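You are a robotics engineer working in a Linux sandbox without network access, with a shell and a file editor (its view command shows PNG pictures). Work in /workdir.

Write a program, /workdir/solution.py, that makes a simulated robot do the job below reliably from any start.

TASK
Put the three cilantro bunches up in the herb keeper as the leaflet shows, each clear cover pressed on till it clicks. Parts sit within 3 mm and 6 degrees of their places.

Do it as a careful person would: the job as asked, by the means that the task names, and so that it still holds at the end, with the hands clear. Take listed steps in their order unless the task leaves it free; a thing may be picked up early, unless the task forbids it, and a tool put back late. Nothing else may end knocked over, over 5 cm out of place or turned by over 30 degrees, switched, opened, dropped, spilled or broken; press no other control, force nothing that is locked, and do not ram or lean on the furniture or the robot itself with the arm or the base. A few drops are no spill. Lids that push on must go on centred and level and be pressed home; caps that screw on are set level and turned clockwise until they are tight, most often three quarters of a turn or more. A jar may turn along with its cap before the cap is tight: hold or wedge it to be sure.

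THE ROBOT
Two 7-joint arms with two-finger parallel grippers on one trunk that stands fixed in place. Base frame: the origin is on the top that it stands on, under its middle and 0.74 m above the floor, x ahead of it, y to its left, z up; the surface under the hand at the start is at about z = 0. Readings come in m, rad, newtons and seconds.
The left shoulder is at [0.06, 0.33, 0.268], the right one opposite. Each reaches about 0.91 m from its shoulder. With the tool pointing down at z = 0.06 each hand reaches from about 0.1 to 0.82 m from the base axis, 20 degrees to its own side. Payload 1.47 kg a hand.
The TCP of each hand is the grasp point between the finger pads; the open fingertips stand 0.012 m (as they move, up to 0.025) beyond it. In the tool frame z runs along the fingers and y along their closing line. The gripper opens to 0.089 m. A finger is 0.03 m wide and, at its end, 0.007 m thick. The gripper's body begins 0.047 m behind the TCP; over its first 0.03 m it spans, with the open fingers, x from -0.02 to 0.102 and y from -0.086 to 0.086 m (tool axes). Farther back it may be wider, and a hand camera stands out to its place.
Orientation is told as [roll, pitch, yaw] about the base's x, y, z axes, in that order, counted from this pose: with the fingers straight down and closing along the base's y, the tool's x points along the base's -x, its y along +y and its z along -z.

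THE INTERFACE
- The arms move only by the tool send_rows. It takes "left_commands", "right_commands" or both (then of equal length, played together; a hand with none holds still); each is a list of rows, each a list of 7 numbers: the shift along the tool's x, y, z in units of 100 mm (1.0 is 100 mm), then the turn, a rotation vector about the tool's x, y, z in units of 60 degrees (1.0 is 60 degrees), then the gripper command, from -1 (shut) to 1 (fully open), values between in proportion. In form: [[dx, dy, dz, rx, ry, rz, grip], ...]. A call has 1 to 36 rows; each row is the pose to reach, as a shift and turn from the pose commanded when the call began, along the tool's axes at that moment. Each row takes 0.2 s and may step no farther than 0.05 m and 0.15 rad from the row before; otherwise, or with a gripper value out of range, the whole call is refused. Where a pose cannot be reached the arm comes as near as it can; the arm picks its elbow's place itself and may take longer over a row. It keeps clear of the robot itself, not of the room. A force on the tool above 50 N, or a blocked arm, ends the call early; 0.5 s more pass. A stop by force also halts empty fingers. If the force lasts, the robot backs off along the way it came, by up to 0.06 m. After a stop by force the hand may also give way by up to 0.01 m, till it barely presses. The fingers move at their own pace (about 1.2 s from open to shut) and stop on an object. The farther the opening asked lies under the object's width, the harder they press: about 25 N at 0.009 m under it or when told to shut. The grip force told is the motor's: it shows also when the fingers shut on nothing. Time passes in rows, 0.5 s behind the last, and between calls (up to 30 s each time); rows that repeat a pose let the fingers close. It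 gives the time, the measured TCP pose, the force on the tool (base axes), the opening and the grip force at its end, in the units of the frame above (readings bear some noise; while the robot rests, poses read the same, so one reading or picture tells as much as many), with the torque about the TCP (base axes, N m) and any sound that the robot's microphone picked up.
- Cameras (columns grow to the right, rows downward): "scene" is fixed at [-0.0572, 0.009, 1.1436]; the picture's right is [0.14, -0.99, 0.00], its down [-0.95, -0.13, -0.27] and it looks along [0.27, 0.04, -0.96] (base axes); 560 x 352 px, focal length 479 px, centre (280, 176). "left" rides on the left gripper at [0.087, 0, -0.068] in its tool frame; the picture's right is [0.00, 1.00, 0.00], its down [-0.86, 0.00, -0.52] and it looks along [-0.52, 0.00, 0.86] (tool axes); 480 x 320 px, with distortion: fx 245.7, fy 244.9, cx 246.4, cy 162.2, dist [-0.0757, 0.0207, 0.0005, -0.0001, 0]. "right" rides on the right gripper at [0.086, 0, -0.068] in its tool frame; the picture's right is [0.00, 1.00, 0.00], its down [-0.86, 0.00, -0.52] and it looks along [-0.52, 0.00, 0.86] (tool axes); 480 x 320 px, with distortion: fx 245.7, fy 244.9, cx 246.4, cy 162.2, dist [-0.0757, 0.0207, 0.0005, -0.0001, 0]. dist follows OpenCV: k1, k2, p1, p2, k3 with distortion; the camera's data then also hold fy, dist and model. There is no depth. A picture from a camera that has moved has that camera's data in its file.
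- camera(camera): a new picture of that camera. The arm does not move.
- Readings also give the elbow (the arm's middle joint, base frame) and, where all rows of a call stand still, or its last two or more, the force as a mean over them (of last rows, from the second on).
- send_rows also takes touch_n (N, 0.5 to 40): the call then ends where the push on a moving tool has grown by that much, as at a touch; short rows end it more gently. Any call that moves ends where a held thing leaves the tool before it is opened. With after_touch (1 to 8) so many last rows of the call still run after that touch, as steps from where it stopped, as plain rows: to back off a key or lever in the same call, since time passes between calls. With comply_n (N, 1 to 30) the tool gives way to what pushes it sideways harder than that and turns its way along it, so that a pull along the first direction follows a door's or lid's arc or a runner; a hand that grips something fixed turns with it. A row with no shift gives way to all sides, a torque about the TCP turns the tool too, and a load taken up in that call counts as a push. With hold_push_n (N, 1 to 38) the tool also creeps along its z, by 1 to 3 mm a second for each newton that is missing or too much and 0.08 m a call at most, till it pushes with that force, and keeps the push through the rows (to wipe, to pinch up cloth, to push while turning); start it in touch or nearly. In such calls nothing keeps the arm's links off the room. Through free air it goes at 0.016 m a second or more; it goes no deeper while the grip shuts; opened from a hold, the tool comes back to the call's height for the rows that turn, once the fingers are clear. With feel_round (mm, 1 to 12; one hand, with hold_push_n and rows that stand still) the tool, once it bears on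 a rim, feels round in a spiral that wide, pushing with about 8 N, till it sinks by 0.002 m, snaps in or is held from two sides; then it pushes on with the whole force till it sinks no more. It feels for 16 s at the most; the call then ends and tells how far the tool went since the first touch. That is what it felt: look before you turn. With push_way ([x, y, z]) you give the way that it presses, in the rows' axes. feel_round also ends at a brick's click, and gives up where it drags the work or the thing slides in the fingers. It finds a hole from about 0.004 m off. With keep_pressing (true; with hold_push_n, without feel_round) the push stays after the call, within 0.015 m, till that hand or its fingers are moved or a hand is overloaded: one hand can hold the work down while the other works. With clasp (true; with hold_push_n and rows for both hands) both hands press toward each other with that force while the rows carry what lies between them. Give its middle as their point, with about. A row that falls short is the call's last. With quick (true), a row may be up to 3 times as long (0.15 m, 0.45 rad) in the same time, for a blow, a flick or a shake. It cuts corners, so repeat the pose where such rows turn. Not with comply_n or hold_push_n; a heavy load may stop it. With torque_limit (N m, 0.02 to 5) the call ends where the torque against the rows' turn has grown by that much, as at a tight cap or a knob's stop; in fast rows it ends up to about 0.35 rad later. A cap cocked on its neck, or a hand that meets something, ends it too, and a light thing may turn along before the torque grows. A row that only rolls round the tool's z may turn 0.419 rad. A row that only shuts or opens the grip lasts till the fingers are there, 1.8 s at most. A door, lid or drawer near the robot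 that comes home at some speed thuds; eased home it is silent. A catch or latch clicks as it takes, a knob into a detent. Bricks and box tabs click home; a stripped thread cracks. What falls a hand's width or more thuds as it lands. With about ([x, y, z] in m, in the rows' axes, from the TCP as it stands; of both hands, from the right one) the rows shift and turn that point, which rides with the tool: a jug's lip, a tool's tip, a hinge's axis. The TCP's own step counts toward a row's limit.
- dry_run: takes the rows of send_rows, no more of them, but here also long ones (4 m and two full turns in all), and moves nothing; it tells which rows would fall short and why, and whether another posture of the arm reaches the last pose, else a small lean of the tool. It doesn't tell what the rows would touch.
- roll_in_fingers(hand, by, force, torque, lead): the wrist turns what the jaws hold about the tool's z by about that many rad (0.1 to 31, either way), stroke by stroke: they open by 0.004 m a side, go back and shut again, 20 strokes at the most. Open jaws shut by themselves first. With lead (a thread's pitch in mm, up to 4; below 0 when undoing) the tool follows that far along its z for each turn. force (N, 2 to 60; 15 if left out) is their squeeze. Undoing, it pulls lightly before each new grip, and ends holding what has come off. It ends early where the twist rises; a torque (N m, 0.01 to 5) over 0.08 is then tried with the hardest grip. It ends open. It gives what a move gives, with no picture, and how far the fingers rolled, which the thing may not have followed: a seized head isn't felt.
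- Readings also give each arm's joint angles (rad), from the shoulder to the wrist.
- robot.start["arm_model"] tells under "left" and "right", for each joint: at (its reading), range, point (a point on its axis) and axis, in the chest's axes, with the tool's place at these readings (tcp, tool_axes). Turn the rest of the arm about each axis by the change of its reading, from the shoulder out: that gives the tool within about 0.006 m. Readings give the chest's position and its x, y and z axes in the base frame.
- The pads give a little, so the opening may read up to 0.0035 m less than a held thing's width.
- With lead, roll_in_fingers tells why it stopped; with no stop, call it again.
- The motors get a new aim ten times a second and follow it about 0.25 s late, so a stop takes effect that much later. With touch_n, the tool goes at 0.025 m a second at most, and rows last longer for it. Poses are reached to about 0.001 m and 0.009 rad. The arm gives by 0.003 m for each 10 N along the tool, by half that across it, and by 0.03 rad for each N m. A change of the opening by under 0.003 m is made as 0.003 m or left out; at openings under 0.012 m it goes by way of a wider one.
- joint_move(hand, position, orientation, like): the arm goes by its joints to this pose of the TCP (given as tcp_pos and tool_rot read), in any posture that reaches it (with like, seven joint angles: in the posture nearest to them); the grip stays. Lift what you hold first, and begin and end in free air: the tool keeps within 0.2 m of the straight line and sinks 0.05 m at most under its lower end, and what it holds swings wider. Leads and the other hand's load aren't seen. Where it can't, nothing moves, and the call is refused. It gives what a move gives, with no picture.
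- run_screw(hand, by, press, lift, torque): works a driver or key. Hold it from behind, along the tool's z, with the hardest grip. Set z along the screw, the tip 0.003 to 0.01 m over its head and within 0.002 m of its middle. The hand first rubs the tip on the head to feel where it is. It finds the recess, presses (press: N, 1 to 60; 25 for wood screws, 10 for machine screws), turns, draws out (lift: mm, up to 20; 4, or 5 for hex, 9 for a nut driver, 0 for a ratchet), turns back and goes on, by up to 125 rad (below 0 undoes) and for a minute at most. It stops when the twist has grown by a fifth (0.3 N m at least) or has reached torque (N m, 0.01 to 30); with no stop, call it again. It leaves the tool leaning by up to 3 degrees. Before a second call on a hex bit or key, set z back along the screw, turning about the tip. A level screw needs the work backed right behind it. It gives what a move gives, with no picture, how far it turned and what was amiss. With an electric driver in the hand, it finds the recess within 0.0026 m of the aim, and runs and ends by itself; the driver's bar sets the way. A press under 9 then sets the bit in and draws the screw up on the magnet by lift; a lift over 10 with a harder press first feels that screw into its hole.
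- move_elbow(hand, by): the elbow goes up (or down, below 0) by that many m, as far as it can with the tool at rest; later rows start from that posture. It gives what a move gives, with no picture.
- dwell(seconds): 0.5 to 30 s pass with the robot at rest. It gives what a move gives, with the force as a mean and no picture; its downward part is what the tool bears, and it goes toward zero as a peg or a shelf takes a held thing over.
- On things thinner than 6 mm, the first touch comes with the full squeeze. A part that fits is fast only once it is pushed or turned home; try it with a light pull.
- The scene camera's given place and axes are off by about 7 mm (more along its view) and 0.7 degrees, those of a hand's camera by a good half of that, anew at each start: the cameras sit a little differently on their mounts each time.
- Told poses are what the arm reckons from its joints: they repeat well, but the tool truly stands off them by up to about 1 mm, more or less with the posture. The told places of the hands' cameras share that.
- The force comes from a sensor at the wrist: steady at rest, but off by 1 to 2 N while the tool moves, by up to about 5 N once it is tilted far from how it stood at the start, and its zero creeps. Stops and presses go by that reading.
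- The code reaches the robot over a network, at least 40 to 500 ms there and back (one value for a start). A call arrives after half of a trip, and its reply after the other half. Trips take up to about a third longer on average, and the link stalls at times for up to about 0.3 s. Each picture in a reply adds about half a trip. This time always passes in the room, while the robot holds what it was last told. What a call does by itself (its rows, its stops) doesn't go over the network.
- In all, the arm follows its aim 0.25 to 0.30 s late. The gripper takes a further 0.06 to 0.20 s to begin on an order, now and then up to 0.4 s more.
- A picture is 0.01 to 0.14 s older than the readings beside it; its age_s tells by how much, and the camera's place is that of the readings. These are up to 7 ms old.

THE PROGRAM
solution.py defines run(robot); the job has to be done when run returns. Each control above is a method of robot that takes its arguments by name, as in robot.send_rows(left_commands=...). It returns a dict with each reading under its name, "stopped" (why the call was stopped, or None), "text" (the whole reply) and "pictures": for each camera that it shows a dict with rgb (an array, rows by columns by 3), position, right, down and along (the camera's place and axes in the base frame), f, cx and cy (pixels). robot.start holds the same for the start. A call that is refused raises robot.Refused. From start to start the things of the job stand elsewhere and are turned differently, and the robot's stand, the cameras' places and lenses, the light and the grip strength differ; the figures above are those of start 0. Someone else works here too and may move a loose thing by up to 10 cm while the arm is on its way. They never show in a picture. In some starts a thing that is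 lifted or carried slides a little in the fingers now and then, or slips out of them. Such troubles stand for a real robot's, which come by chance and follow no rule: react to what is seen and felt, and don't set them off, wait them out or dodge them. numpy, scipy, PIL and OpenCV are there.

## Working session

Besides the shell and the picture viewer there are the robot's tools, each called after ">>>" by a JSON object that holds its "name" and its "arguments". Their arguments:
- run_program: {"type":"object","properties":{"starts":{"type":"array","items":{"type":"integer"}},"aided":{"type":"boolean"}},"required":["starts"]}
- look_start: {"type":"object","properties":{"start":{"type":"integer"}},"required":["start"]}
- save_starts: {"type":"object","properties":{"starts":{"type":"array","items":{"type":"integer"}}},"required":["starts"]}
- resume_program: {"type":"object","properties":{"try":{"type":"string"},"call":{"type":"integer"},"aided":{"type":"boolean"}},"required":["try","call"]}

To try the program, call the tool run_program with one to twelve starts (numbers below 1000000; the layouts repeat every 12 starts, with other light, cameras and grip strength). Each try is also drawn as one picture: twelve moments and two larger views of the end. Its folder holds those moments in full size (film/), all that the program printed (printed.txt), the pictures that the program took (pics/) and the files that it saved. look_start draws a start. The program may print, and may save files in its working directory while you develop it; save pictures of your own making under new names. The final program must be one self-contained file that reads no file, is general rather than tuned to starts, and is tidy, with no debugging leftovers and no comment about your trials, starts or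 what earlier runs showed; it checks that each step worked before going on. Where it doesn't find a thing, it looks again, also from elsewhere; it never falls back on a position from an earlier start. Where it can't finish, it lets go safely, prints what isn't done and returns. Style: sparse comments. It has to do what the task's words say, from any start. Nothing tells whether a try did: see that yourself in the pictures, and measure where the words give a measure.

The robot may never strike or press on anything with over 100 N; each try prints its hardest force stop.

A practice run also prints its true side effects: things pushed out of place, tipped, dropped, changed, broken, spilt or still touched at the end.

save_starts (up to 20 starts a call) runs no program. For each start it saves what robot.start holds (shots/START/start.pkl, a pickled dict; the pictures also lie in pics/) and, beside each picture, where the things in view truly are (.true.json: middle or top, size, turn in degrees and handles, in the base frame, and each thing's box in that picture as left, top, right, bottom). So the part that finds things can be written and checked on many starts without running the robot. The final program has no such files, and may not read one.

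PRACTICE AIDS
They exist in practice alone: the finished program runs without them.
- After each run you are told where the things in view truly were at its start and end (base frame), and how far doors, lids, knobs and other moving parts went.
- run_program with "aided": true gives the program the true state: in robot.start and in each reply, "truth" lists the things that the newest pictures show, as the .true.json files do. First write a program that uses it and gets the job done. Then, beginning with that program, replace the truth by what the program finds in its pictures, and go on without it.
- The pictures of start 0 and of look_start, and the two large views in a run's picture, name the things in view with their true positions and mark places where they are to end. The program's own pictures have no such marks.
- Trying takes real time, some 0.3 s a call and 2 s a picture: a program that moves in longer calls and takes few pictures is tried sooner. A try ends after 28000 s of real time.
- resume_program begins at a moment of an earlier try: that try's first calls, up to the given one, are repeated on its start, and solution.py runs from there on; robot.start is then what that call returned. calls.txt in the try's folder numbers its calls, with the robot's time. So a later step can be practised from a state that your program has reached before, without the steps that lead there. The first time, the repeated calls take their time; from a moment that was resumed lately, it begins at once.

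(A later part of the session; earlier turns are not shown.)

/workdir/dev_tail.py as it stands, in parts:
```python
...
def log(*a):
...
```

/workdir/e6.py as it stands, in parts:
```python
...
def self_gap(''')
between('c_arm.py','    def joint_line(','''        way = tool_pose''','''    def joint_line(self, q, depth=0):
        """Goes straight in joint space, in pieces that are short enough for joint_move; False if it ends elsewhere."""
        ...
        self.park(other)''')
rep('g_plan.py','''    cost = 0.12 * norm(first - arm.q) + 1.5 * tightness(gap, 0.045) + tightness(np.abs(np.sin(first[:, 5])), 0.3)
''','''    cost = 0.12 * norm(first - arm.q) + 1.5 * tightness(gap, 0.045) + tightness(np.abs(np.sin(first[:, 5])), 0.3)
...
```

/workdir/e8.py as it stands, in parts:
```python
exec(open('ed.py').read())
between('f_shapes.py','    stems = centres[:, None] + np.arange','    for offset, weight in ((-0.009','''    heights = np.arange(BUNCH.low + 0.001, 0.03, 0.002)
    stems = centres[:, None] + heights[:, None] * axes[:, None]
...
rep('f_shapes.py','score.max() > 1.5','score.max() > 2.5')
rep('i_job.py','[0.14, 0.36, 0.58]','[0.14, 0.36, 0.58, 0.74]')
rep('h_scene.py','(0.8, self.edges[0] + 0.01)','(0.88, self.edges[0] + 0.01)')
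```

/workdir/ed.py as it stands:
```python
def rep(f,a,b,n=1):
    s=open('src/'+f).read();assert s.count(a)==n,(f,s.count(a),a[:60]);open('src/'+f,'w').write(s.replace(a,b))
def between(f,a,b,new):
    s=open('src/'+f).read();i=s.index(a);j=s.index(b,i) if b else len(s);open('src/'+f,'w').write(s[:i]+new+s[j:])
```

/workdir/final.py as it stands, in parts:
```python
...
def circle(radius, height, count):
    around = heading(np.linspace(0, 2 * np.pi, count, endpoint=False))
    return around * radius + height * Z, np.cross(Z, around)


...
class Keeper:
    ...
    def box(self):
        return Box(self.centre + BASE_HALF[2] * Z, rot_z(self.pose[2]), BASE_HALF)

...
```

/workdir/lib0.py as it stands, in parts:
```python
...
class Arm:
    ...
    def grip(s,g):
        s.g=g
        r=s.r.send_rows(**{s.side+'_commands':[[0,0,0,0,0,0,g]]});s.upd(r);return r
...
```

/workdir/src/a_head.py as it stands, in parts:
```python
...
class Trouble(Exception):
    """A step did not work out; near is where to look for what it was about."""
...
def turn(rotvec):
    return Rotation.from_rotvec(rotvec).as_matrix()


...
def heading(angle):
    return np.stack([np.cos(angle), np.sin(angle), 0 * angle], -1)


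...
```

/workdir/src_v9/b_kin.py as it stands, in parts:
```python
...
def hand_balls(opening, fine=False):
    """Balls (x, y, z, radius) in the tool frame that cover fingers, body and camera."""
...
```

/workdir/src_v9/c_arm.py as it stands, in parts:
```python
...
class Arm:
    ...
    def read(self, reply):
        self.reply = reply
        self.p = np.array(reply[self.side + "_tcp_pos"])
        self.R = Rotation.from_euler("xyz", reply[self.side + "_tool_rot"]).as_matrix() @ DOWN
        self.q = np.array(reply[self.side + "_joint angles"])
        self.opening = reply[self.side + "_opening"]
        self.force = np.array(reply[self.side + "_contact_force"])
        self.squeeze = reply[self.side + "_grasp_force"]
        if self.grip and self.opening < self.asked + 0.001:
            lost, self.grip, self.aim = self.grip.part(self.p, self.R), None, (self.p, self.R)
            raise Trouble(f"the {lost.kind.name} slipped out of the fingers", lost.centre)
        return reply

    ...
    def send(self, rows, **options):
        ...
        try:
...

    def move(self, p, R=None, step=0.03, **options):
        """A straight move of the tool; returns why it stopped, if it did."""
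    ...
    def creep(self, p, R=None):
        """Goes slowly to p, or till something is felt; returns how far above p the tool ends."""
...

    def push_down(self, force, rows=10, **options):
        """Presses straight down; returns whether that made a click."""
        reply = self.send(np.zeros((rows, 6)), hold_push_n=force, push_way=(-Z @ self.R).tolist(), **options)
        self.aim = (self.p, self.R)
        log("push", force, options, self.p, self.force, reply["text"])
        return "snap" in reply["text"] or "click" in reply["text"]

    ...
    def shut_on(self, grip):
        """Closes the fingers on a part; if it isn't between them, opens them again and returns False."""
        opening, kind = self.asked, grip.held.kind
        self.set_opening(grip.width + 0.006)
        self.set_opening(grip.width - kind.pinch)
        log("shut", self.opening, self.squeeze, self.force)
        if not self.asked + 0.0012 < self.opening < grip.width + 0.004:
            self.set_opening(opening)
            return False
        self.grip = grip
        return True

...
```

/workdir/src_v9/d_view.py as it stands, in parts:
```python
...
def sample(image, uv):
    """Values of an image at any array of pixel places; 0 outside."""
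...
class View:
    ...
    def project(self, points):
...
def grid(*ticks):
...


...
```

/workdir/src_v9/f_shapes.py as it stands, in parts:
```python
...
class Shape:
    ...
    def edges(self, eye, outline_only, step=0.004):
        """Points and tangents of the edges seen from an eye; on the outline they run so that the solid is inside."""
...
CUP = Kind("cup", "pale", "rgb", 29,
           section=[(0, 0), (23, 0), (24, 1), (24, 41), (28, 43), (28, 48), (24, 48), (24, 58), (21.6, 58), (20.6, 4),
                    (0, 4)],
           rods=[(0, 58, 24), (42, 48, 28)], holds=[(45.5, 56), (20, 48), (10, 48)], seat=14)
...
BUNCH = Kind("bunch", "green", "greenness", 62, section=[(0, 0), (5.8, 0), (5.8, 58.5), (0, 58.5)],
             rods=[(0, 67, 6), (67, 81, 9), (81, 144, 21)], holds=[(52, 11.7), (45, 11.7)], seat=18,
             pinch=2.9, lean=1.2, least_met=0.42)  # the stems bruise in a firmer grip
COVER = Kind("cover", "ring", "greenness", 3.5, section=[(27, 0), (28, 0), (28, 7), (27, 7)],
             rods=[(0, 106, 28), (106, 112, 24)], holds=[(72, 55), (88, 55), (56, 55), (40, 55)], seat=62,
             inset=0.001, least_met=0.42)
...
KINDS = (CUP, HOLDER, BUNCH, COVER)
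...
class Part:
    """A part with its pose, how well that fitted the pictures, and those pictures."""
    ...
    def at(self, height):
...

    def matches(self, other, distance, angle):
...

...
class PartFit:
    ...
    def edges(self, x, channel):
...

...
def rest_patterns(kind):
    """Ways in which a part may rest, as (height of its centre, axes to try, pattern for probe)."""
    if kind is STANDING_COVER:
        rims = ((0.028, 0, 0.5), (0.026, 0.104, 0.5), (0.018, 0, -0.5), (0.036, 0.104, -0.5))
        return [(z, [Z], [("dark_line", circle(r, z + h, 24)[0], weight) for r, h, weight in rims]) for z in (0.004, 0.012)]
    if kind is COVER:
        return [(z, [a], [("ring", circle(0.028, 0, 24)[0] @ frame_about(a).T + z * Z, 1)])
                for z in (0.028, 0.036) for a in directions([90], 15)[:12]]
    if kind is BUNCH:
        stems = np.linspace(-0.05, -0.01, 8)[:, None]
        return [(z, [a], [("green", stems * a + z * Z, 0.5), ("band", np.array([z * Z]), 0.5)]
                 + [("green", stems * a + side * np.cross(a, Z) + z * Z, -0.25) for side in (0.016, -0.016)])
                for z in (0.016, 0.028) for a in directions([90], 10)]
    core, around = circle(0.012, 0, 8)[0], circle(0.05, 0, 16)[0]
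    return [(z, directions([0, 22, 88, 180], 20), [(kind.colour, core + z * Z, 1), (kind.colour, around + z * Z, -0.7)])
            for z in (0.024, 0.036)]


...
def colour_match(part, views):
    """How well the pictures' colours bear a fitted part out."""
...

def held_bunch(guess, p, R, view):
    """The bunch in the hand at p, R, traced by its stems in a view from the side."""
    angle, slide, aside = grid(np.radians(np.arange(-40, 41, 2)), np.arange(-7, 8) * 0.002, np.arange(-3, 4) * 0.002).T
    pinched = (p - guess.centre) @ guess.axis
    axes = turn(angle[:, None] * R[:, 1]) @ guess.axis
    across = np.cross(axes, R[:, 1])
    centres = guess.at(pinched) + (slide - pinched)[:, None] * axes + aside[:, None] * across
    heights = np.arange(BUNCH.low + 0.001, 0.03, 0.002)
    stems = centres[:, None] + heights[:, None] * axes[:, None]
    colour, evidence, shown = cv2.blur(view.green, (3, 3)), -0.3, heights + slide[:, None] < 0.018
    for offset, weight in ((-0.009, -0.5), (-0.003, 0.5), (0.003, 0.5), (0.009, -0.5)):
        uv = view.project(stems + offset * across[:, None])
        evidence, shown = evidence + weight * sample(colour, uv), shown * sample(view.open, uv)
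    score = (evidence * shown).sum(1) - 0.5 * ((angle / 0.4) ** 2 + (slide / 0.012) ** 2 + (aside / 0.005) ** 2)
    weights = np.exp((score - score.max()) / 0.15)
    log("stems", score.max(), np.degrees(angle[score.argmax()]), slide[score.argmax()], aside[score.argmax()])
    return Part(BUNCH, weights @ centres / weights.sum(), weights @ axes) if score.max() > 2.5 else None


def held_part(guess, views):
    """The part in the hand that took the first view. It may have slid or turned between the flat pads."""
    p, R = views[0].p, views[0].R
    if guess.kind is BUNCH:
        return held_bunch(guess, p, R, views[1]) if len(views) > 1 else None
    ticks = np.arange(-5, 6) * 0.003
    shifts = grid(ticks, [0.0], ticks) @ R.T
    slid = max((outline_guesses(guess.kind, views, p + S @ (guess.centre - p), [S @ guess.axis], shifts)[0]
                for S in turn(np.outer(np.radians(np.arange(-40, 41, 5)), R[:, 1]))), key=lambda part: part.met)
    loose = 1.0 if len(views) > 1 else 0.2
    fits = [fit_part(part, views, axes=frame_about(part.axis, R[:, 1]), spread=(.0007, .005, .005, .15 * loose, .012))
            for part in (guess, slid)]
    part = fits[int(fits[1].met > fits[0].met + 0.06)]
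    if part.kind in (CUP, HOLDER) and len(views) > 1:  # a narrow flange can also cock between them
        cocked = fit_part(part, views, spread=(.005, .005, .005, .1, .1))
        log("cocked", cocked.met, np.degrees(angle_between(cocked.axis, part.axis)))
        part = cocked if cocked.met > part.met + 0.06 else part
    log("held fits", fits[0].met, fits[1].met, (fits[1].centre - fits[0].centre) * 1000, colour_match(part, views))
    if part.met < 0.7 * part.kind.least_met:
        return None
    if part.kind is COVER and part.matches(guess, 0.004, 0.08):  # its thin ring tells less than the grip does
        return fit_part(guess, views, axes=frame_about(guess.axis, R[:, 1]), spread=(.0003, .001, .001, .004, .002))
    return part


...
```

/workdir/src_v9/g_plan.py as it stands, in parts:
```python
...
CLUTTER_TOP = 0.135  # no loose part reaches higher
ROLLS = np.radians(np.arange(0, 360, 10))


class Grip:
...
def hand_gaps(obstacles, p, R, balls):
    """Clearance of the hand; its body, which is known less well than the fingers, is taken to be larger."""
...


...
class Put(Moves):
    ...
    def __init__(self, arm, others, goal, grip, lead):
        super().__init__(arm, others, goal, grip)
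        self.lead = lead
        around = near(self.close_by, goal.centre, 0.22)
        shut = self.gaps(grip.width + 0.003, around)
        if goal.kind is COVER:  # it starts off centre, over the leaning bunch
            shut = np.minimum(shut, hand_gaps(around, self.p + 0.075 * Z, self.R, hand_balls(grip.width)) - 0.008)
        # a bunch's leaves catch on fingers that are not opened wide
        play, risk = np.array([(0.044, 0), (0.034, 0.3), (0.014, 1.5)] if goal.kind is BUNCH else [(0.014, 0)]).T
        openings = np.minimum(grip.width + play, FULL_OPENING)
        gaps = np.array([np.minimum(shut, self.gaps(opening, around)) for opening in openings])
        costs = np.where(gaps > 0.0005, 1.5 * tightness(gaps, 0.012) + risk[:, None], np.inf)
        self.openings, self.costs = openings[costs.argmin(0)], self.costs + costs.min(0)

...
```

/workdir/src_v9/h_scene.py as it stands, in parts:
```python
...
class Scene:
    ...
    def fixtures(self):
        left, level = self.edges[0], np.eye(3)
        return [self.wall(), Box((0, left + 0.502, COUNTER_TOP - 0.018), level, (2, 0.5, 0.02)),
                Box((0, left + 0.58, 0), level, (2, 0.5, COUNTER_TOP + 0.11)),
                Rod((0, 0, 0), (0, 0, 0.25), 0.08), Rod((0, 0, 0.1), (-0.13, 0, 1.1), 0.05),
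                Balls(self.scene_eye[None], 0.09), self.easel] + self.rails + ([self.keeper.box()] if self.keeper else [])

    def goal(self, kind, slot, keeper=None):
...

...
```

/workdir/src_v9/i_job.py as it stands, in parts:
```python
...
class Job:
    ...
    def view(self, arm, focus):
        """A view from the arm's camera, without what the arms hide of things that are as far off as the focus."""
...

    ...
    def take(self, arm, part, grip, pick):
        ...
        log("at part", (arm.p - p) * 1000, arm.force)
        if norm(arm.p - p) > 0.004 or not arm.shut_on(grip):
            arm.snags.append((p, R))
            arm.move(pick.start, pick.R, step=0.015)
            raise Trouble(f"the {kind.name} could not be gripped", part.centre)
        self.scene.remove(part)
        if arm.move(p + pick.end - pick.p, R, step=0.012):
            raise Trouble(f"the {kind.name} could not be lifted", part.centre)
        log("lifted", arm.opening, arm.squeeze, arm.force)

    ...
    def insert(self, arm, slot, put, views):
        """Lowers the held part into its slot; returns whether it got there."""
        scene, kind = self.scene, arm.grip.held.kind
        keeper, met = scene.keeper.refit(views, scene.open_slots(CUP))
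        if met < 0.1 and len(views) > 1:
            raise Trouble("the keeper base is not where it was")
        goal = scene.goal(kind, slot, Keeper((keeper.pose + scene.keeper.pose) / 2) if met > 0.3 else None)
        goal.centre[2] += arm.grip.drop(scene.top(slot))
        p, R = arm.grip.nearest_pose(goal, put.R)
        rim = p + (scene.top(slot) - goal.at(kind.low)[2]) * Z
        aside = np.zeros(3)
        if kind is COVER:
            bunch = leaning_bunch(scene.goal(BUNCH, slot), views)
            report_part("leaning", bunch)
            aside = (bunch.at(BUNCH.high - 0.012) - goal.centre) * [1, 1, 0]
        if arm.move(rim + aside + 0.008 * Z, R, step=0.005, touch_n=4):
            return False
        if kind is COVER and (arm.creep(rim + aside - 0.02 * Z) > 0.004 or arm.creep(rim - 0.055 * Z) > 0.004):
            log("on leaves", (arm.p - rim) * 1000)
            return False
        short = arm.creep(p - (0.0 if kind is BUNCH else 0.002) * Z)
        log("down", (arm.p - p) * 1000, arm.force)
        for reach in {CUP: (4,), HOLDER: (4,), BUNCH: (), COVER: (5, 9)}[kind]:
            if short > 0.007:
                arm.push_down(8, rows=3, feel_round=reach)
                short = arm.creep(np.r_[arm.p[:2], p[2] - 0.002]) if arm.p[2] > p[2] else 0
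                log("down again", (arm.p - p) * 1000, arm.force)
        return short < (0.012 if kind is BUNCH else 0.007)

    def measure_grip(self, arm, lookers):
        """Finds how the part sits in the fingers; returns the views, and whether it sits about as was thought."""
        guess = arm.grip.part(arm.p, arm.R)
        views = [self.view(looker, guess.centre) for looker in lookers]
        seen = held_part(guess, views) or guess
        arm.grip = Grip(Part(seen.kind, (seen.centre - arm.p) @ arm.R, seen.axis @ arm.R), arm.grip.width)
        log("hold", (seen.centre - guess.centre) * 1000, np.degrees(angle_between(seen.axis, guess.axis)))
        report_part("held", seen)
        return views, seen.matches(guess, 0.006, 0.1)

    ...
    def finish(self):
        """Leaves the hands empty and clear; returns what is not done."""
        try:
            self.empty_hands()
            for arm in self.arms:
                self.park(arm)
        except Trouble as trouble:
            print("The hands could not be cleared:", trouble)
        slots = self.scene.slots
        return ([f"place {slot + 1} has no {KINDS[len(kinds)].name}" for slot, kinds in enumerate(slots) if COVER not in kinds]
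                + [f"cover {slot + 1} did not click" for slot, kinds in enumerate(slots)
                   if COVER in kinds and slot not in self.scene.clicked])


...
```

```bash
cd /workdir; cat > e9.py <<'EOF'
exec(open('ed.py').read())
rep('c_arm.py','''    def push_down(self''','''    def swirl(self, radius, turns=3):
        """Goes round in a level spiral that closes in on where the tool stands."""
        p, R = self.aim
        share = np.linspace(1, 0, 36)
        path = radius * share[:, None] * heading(2 * np.pi * turns * share)
        if self.send(np.c_[path @ R * 10, 0 * path], touch_n=4)["stopped"]:
            self.aim = (self.p, self.R)
            self.move(p, R, step=0.002)
        log("swirl", self.reply["stopped"], (self.p - p) * 1000, self.force)

    def push_down(self''')
rep('i_job.py','''        if kind is COVER and (arm.creep(rim + aside - 0.02 * Z) > 0.004 or arm.creep(rim - 0.055 * Z) > 0.004):
            log("on leaves", (arm.p - rim) * 1000)
            return False
''','''        if kind is COVER:
            if arm.creep(rim + aside - 0.02 * Z) > 0.004 or arm.creep(rim - 0.055 * Z) > 0.004:
                log("on leaves", (arm.p - rim) * 1000)
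                return False
            arm.swirl(0.009)  # its wall stands the bunch upright
''')
rep('g_plan.py','''        if goal.kind is COVER:  # it starts off centre, over the leaning bunch
            shut = np.minimum(shut, hand_gaps(around, self.p + 0.075 * Z, self.R, hand_balls(grip.width)) - 0.008)
''','''        for rise in (0.045, 0.075) if goal.kind is COVER else ():  # up there it goes off centre, round the leaves
            shut = np.minimum(shut, hand_gaps(around, self.p + rise * Z, self.R, hand_balls(grip.width)) - 0.008)
''')
between('f_shapes.py','def held_bunch(','def held_part(','''def held_bunch(guess, p, R, view):
    """The bunch in the hand at p, R, traced by its stems and leaves in a view from the side."""
    angle, slide, aside = grid(np.radians(range(-90, 91, 2)), np.arange(-7, 8) * 0.002, np.arange(-3, 4) * 0.002).T
    pinched = (p - guess.centre) @ guess.axis
    axes = turn(angle[:, None] * R[:, 1]) @ guess.axis
    across = np.cross(axes, R[:, 1])
    centres = guess.at(pinched) + (slide - pinched)[:, None] * axes + aside[:, None] * across
    heights = np.arange(BUNCH.low + 0.001, 0.03, 0.002)
    stems = centres[:, None] + heights[:, None] * axes[:, None]
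    colour, evidence, shown = cv2.blur(view.green - view.emerald, (3, 3)), -0.3, heights + slide[:, None] < 0.018
    for offset, weight in ((-0.009, -0.5), (-0.003, 0.5), (0.003, 0.5), (0.009, -0.5)):
        uv = view.project(stems + offset * across[:, None])
        evidence, shown = evidence + weight * sample(colour, uv), shown * sample(view.open, uv)
    leaves = view.project(centres[:, None] + np.linspace(0.035, 0.065, 6)[:, None] * axes[:, None])
    score = (evidence * shown).sum(1) + ((sample(colour, leaves) - 0.5) * sample(view.open, leaves)).sum(1)
    score -= 0.5 * (np.minimum((angle / 0.4) ** 2, 3) + (slide / 0.012) ** 2 + (aside / 0.005) ** 2)
    weights = np.exp((score - score.max()) / 0.15)
    log("stems", score.max(), np.degrees(angle[score.argmax()]), slide[score.argmax()], aside[score.argmax()])
    return Part(BUNCH, weights @ centres / weights.sum(), weights @ axes) if score.max() > 2.5 else None


''')
rep('i_job.py','''        seen = held_part(guess, views) or guess
''','''        seen = held_part(guess, views)
        if not seen and guess.kind is BUNCH and len(views) > 1:
            raise Trouble("the bunch does not show between the fingers")
        seen = seen or guess
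''')
rep('c_arm.py','''        self.squeeze = reply[self.side + "_grasp_force"]
''','')
rep('c_arm.py','log("shut", self.opening, self.squeeze, self.force)','log("shut", self.opening, self.force)')
rep('i_job.py','log("lifted", arm.opening, arm.squeeze, arm.force)','log("lifted", arm.opening, arm.force)')
EOF
python3 e9.py; cat src/*.py | awk 'length>120'; grep -n "squeeze" src/*.py dev_tail.py; grep -h "swirl\|radius" runs/037_start250/printed.txt | head; ls runs/037_start250; head -c 1500 runs/037_start250/calls.txt
```

```text
        return [(z, [Z], [("dark_line", circle(r, z + h, 24)[0], weight) for r, h, weight in rims]) for z in (0.004, 0.012)]
        for lean in np.radians([0] + [way * a for a in (15, 30, 45, 55, 65, 75, 90, 105, 120, 135, 150) for way in (1, -1)]):
                Balls(self.scene_eye[None], 0.09), self.easel] + self.rails + ([self.keeper.box()] if self.keeper else [])
        return seen.matches(goal, 0.005, 0.12) and (seen.met > 0.38 if kind is CUP else colour_match(seen, views) > 0.25)
                eye, downs = keeper.centre + shift + [x, y * arm.outward, z], down * arm.outward + np.arange(-30, 31, 15)
        return ([f"place {slot + 1} has no {KINDS[len(kinds)].name}" for slot, kinds in enumerate(slots) if COVER not in kinds]
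calls.txt
film
film.png
printed.txt
solution.py
1 1.4 s send_rows
2 2.4 s send_rows
3 4.1 s joint_move
4 5.7 s joint_move
5 5.8 s camera
6 9.0 s joint_move
7 11.0 s joint_move
8 11.1 s camera
9 12.6 s joint_move
10 15.2 s joint_move
11 15.3 s camera
12 18.8 s joint_move
13 18.9 s camera
14 21.9 s joint_move
15 22.1 s camera
16 24.4 s joint_move
17 26.6 s joint_move
18 28.8 s joint_move
19 30.9 s joint_move
20 31.0 s camera
21 33.5 s joint_move
22 35.9 s joint_move
23 36.0 s camera
24 38.0 s joint_move
25 40.0 s joint_move
26 40.1 s camera
27 43.1 s joint_move
28 43.2 s camera
29 45.2 s joint_move
30 45.3 s camera
31 47.1 s joint_move
32 47.2 s camera
33 49.8 s joint_move
34 49.9 s camera
35 51.5 s joint_move
36 51.6 s camera
37 54.0 s joint_move
38 54.1 s camera
39 55.9 s joint_move
40 57.9 s joint_move
41 58.0 s camera
42 60.2 s joint_move
43 62.2 s joint_move
44 64.3 s joint_move
45 66.3 s joint_move
46 66.4 s camera
47 68.5 s joint_move
48 70.5 s joint_move
49 70.6 s camera
50 72.7 s joint_move
51 74.6 s joint_move
52 74.7 s camera
53 80.5 s joint_move
54 80.6 s camera
55 82.8 s joint_move
56 84.8 s joint_move
57 86.8 s joint_move
58 88.8 s joint_move
59 88.9 s camera
60 90.5 s joint_move
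61 90.7 s camera
62 92.2 s joint_move
63 92.4 s camera
64 94.2 s joint_move
65 94.3 s camera
66 96.0 s joint_move
67 96.2 s camera
68 124.6 s joint_move
69 127.3 s joint_move
70 127.4 s camera
71 128.9 s joint_move
72 129.1 s camera
73 131.3 s joint_move
74 131.4 s camera
75 133.6 s joint_move
76 134.9 s send_rows
77 135.1 s camera
78 
```

```bash
cd /workdir; tail -50 runs/037_start250/solution.py; cat runs/037_start250/printed.txt | head -40
```

```text
import numpy as np
from scipy.spatial.transform import Rotation
DOWN = np.diag([-1.0, 1.0, -1.0])
def run(robot):
    R=Rotation.from_euler("xyz", robot.start["right_tool_rot"]).as_matrix() @ DOWN
    at=np.zeros(3);g=2*0.046/0.0888-1;p0=np.array(robot.start['right_tcp_pos'])
    def state(r):
        T=r['truth'];T=T['things'] if isinstance(T,dict) else T
        out=[]
        for n in ('bunch','holder','cup','cover'):
            t=[t for t in T if n in t['name'] and abs(t['centre'][0]-.35)<.03 and abs(t['centre'][1]-.011)<.03]
            if t: t=t[0];out.append('%s(%d,%d|%d)'%(n[:3],round((t['centre'][0]-.35)*1000),round((t['centre'][1]-.011)*1000),t['tilt']))
        return ' '.join(out)+' F%s'%r['right_contact_force']
    def go(pts):
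        nonlocal at
        pts=np.array(pts)/1000
        for i in range(0,len(pts),36):
            P=pts[i:i+36];r=robot.send_rows(right_commands=[[*map(float,(p-at)@R*10),0,0,0,g] for p in P]);at=P[-1]
            if r['stopped']: print('STOP',r['stopped'])
        return r
    def spiral(r0,turns,n,a0):
        t=np.linspace(0,1,n);a=a0+2*np.pi*turns*t;r=r0*(1-t)
        return np.c_[r*np.cos(a),r*np.sin(a),0*t]
    print('start',state(robot.start))
    rng=np.random.default_rng(0)
    for r0,turns,n in [(7,3,36),(9,3,36),(9,2,36),(11,3,36)]:
        for k in range(8):
            a=rng.uniform(0,6.28);d=np.array([np.cos(a),np.sin(a),0]);b=k*np.pi/4;e=1.8*np.array([np.cos(b),np.sin(b),0])
            s0=state(go(np.vstack([np.linspace(at*1000,15*d,5),np.linspace(15*d,7*d,4)])))
            r=go(np.vstack([spiral(r0,turns,n,a)])+e);T=r['truth'];T=T['things'] if isinstance(T,dict) else T
            print(r0,turns,n,'e',e[:2].round(0),'|',s0[:12],'->',state(r)[:36],[t['yaw'] for t in T if 'bunch' in t['name'] and t['centre'][1]>-.02])
start bun(0,0|4) hol(1,-1|0) cup(1,0|0) cov(0,0|0) F[0.1, 0.0, -1.4]
7 3 36 e [2. 0.] | bun(-2,-3|7) -> bun(2,0|0) hol(1,0|0) cup(1,0|0) cov [25.0]
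7 3 36 e [1. 1.] | bun(1,4|7) h -> bun(1,-1|1) hol(1,-1|0) cup(1,0|0) c [25.0]
7 3 36 e [0. 2.] | bun(4,1|7) h -> bun(-1,0|2) hol(0,0|0) cup(1,0|0) co [25.0]
7 3 36 e [-1.  1.] | bun(4,1|6) h -> bun(0,-1|1) hol(0,0|0) cup(1,0|0) co [25.0]
7 3 36 e [-2.  0.] | bun(2,-4|7)  -> bun(0,0|0) hol(0,0|0) cup(1,0|0) cov [22.0]
7 3 36 e [-1. -1.] | bun(4,-2|7)  -> bun(-1,1|0) hol(0,0|0) cup(1,0|0) co [23.0]
7 3 36 e [-0. -2.] | bun(-3,-2|7) -> bun(1,1|2) hol(1,0|0) cup(1,0|0) cov [23.0]
7 3 36 e [ 1. -1.] | bun(0,-4|7)  -> bun(2,1|0) hol(1,0|0) cup(1,0|0) cov [23.0]
9 3 36 e [2. 0.] | bun(-4,-1|7) -> bun(0,0|0) hol(1,0|0) cup(1,0|0) cov [22.0]
9 3 36 e [1. 1.] | bun(4,-2|6)  -> bun(0,-1|1) hol(0,0|0) cup(1,0|0) co [23.0]
9 3 36 e [0. 2.] | bun(2,-4|7)  -> bun(0,-1|1) hol(0,0|0) cup(1,0|0) co [23.0]
9 3 36 e [-1.  1.] | bun(4,0|7) h -> bun(0,-2|0) hol(0,0|0) cup(1,0|0) co [22.0]
9 3 36 e [-2.  0.] | bun(3,-4|7)  -> bun(1,-1|1) hol(0,0|0) cup(1,0|0) co [22.0]
9 3 36 e [-1. -1.] | bun(4,1|7) h -> bun(2,-1|0) hol(0,-1|0) cup(1,0|0) c [21.0]
9 3 36 e [-0. -2.] | bun(0,-4|6)  -> bun(1,2|0) hol(1,0|0) cup(1,0|0) cov [20.0]
9 3 36 e [ 1. -1.] | bun(2,4|7) h -> bun(0,-1|0) hol(1,-1|0) cup(1,0|0) c [19.0]
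9 2 36 e [2. 0.] | bun(3,-3|7)  -> bun(-1,0|0) hol(1,1|0) cup(1,0|0) co [19.0]
9 2 36 e [1. 1.] | bun(-4,-1|7) -> bun(2,0|0) hol(1,0|0) cup(1,0|0) cov [15.0]
9 2 36 e [0. 2.] | bun(-1,4|7)  -> bun(2,-2|0) hol(1,-1|0) cup(1,0|0) c [16.0]
9 2 36 e [-1.  1.] | bun(-4,1|7)  -> bun(2,-1|0) hol(0,-1|0) cup(1,0|0) c [16.0]
9 2 36 e [-2.  0.] | bun(4,1|7) h -> bun(1,-2|0) hol(0,0|0) cup(1,0|0) co [15.0]
9 2 36 e [-1. -1.] | bun(3,3|7) h -> bun(1,-1|1) hol(0,0|0) cup(1,0|0) co [15.0]
9 2 36 e [-0. -2.] | bun(-2,-3|7) -> bun(2,1|0) hol(1,0|0) cup(1,0|0) cov [14.0]
9 2 36 e [ 1. -1.] | bun(-2,-4|7) -> bun(1,1|0) hol(1,0|0) cup(1,0|0) cov [14.0]
11 3 36 e [2. 0.] | bun(-2,-3|7) -> bun(-1,-1|0) hol(0,0|0) cup(1,0|0) c [13.0]
11 3 36 e [1. 1.] | bun(-3,3|7)  -> bun(0,-1|0) hol(1,0|0) cup(1,0|0) co [11.0]
11 3 36 e [0. 2.] | bun(4,0|6) h -> bun(1,-2|0) hol(1,0|0) cup(1,0|0) co [9.0]
11 3 36 e [-1.  1.] | bun(5,0|6) h -> bun(2,-1|0) hol(0,0|0) cup(1,0|0) co [7.0]
11 3 36 e [-2.  0.] | bun(-1,-4|7) -> bun(1,-1|1) hol(0,-1|0) cup(1,0|0) c [5.0]
11 3 36 e [-1. -1.] | bun(-2,-4|7) -> bun(1,0|1) hol(0,-1|0) cup(1,0|0) co [1.0]
11 3 36 e [-0. -2.] | bun(-1,-4|7) -> bun(1,0|0) hol(0,-1|0) cup(1,0|0) co [-2.0]
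11 3 36 e [ 1. -1.] | bun(-3,3|7)  -> bun(0,2|0) hol(1,0|0) cup(1,0|0) cov [-1.0]
```

```bash
cd /workdir; cat > e10.py <<'EOF'
exec(open('ed.py').read())
rep('f_shapes.py','''        return [(z, [Z], [("dark_line", circle(r, z + h, 24)[0], weight) for r, h, weight in rims]) for z in (0.004, 0.012)]
''','''        return [(z, [Z], [("dark_line", circle(r, z + h, 24)[0], weight) for r, h, weight in rims])
                for z in (0.004, 0.012)]
''')
rep('g_plan.py','''        for lean in np.radians([0] + [way * a for a in (15, 30, 45, 55, 65, 75, 90, 105, 120, 135, 150) for way in (1, -1)]):
''','''        for lean in [0.0] + [way * lean for lean in LEANS for way in (1, -1)]:
''')
rep('g_plan.py','''ROLLS = np.radians(np.arange(0, 360, 10))
''','''ROLLS = np.radians(np.arange(0, 360, 10))
LEANS = np.radians([15, 30, 45, 55, 65, 75, 90, 105, 120, 135, 150])
''')
rep('h_scene.py','''        left, level = self.edges[0], np.eye(3)
''','''        left, level, keeper = self.edges[0], np.eye(3), [self.keeper.box()] if self.keeper else []
''')
rep('h_scene.py','self.easel] + self.rails + ([self.keeper.box()] if self.keeper else [])','self.easel] + self.rails + keeper')
rep('h_scene.py','''        return seen.matches(goal, 0.005, 0.12) and (seen.met > 0.38 if kind is CUP else colour_match(seen, views) > 0.25)
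''','''        shown = seen.met > 0.38 if kind is CUP else colour_match(seen, views) > 0.25
        return shown and seen.matches(goal, 0.005, 0.12)
''')
rep('i_job.py','''                eye, downs = keeper.centre + shift + [x, y * arm.outward, z], down * arm.outward + np.arange(-30, 31, 15)
''','''                eye = keeper.centre + shift + [x, y * arm.outward, z]
                downs = down * arm.outward + np.arange(-30, 31, 15)
''')
between('i_job.py','''        slots = self.scene.slots
        return ([f"place''','''

def run(robot)''','''        undone = []
        for slot, kinds in enumerate(self.scene.slots):
            if COVER not in kinds:
                undone.append(f"place {slot + 1} has no {KINDS[len(kinds)].name}")
            elif slot not in self.scene.clicked:
                undone.append(f"cover {slot + 1} did not click")
        return undone
''')
EOF
python3 e10.py; cat src/*.py | awk 'length>120'; ./mk.sh; python3 fin.py final.py; tail -30 src/i_job.py; timeout 300 python3 sim.py 035_start250 2>&1 | tail -20
```

```text
unused in edges {'x', 'channel'}
unused in edges {'x', 'channel'}
unused in place {'view'}
unused in place {'view'}
unused const _
2143 lines; longest 120
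        self.attempt(self.search, self.scene.keeper.centre)
        self.put_all_up()
        self.attempt(self.review_keeper)
        self.put_all_up()

    def finish(self):
        """Leaves the hands empty and clear; returns what is not done."""
        try:
            self.empty_hands()
            for arm in self.arms:
                self.park(arm)
        except Trouble as trouble:
            print("The hands could not be cleared:", trouble)
        undone = []
        for slot, kinds in enumerate(self.scene.slots):
            if COVER not in kinds:
                undone.append(f"place {slot + 1} has no {KINDS[len(kinds)].name}")
            elif slot not in self.scene.clicked:
                undone.append(f"cover {slot + 1} did not click")
        return undone


def run(robot):
    job = Job(robot)
    try:
        job.work()
    except (Trouble, ValueError) as trouble:
        print("Stopped:", trouble)
    undone = job.finish()
    print("Not done: " + "; ".join(undone) if undone else "Done: all three covers clicked.")
035_start250
  take left cup [0.28 0.23 0.04] grip 0.00 pick 0.10 [ 0.  0. -1.] slot 2 put 0.26 [ 0.  0. -1.]  1s
  take left cup [0.27 0.4  0.03] grip 2.23 pick 0.55 [-1.  0. -0.] LAY [0.28 0.25 0.04] [1. 0. 0.] 11s
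  take left cup [0.28 0.25 0.04] grip 0.65 pick 0.46 [-0.82  0.   -0.57] slot 1 put 0.99 [ 0.63 -0.53 -0.57]  3s
  take left cup [0.15 0.06 0.03] grip 1.70 pick 0.97 [-0.97  0.   -0.26] LAY [0.28 0.25 0.04] [1. 0. 0.] 6s
  take left cup [0.28 0.25 0.04] grip 0.63 pick 0.86 [-0.71  0.   -0.71] slot 0 put 0.51 [ 0.66 -0.24 -0.71]  2s
  take left stem holder [0.41 0.12 0.03] grip 0.05 pick 0.21 [-0.26  0.   -0.97] slot 2 put 0.93 [ 0.25 -0.04 -0.97]  5s
  take left stem holder [0.4  0.32 0.03] grip 0.05 pick 0.26 [-0.26  0.   -0.97] slot 1 put 0.71 [ 0.26 -0.   -0.97]  2s
  take left stem holder [0.29 0.12 0.03] grip 0.05 pick 0.13 [-0.26  0.   -0.97] slot 0 put 0.63 [ 0.26 -0.   -0.97]  3s
  runs [np.float64(0.05), np.float64(0.022), np.float64(0.031)]
  take right cover [ 0.45 -0.35  0.04] grip 1.15 pick 1.28 [ 0.91  0.   -0.42] LAY [ 0.58 -0.37  0.  ] [0. 0. 1.] 3s
  take right bunch [ 0.28 -0.44  0.03] grip 0.65 pick 0.64 [-0.91  0.   -0.42] slot 0 put 1.98 [-0.45  0.78 -0.42]  30s
  take right bunch [ 0.28 -0.36  0.03] grip 0.46 pick 0.73 [ 0.97  0.   -0.26] slot 1 put 1.93 [-0.74  0.62 -0.26]  9s
  take right bunch [ 0.28 -0.29  0.03] grip 0.46 pick 0.91 [ 0.97  0.   -0.26] slot 2 put 1.43 [-0.84  0.48 -0.26]  3s
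  take right cover [ 0.58 -0.37  0.  ] grip 0.50 pick 0.31 [ 0.  0. -1.] slot 0 put 0.51 [ 0.  0. -1.]  5s
  take right cover [ 0.46 -0.18  0.04] grip 1.15 pick 0.40 [-0.82  0.   -0.57] slot 1 put 0.67 [ 0.82 -0.   -0.57]  7s
  take right cover [ 0.43 -0.45  0.04] grip 1.40 pick 1.03 [-0.91  0.   -0.42] slot 2 put 0.79 [-0.31  0.85 -0.42]  3s
```

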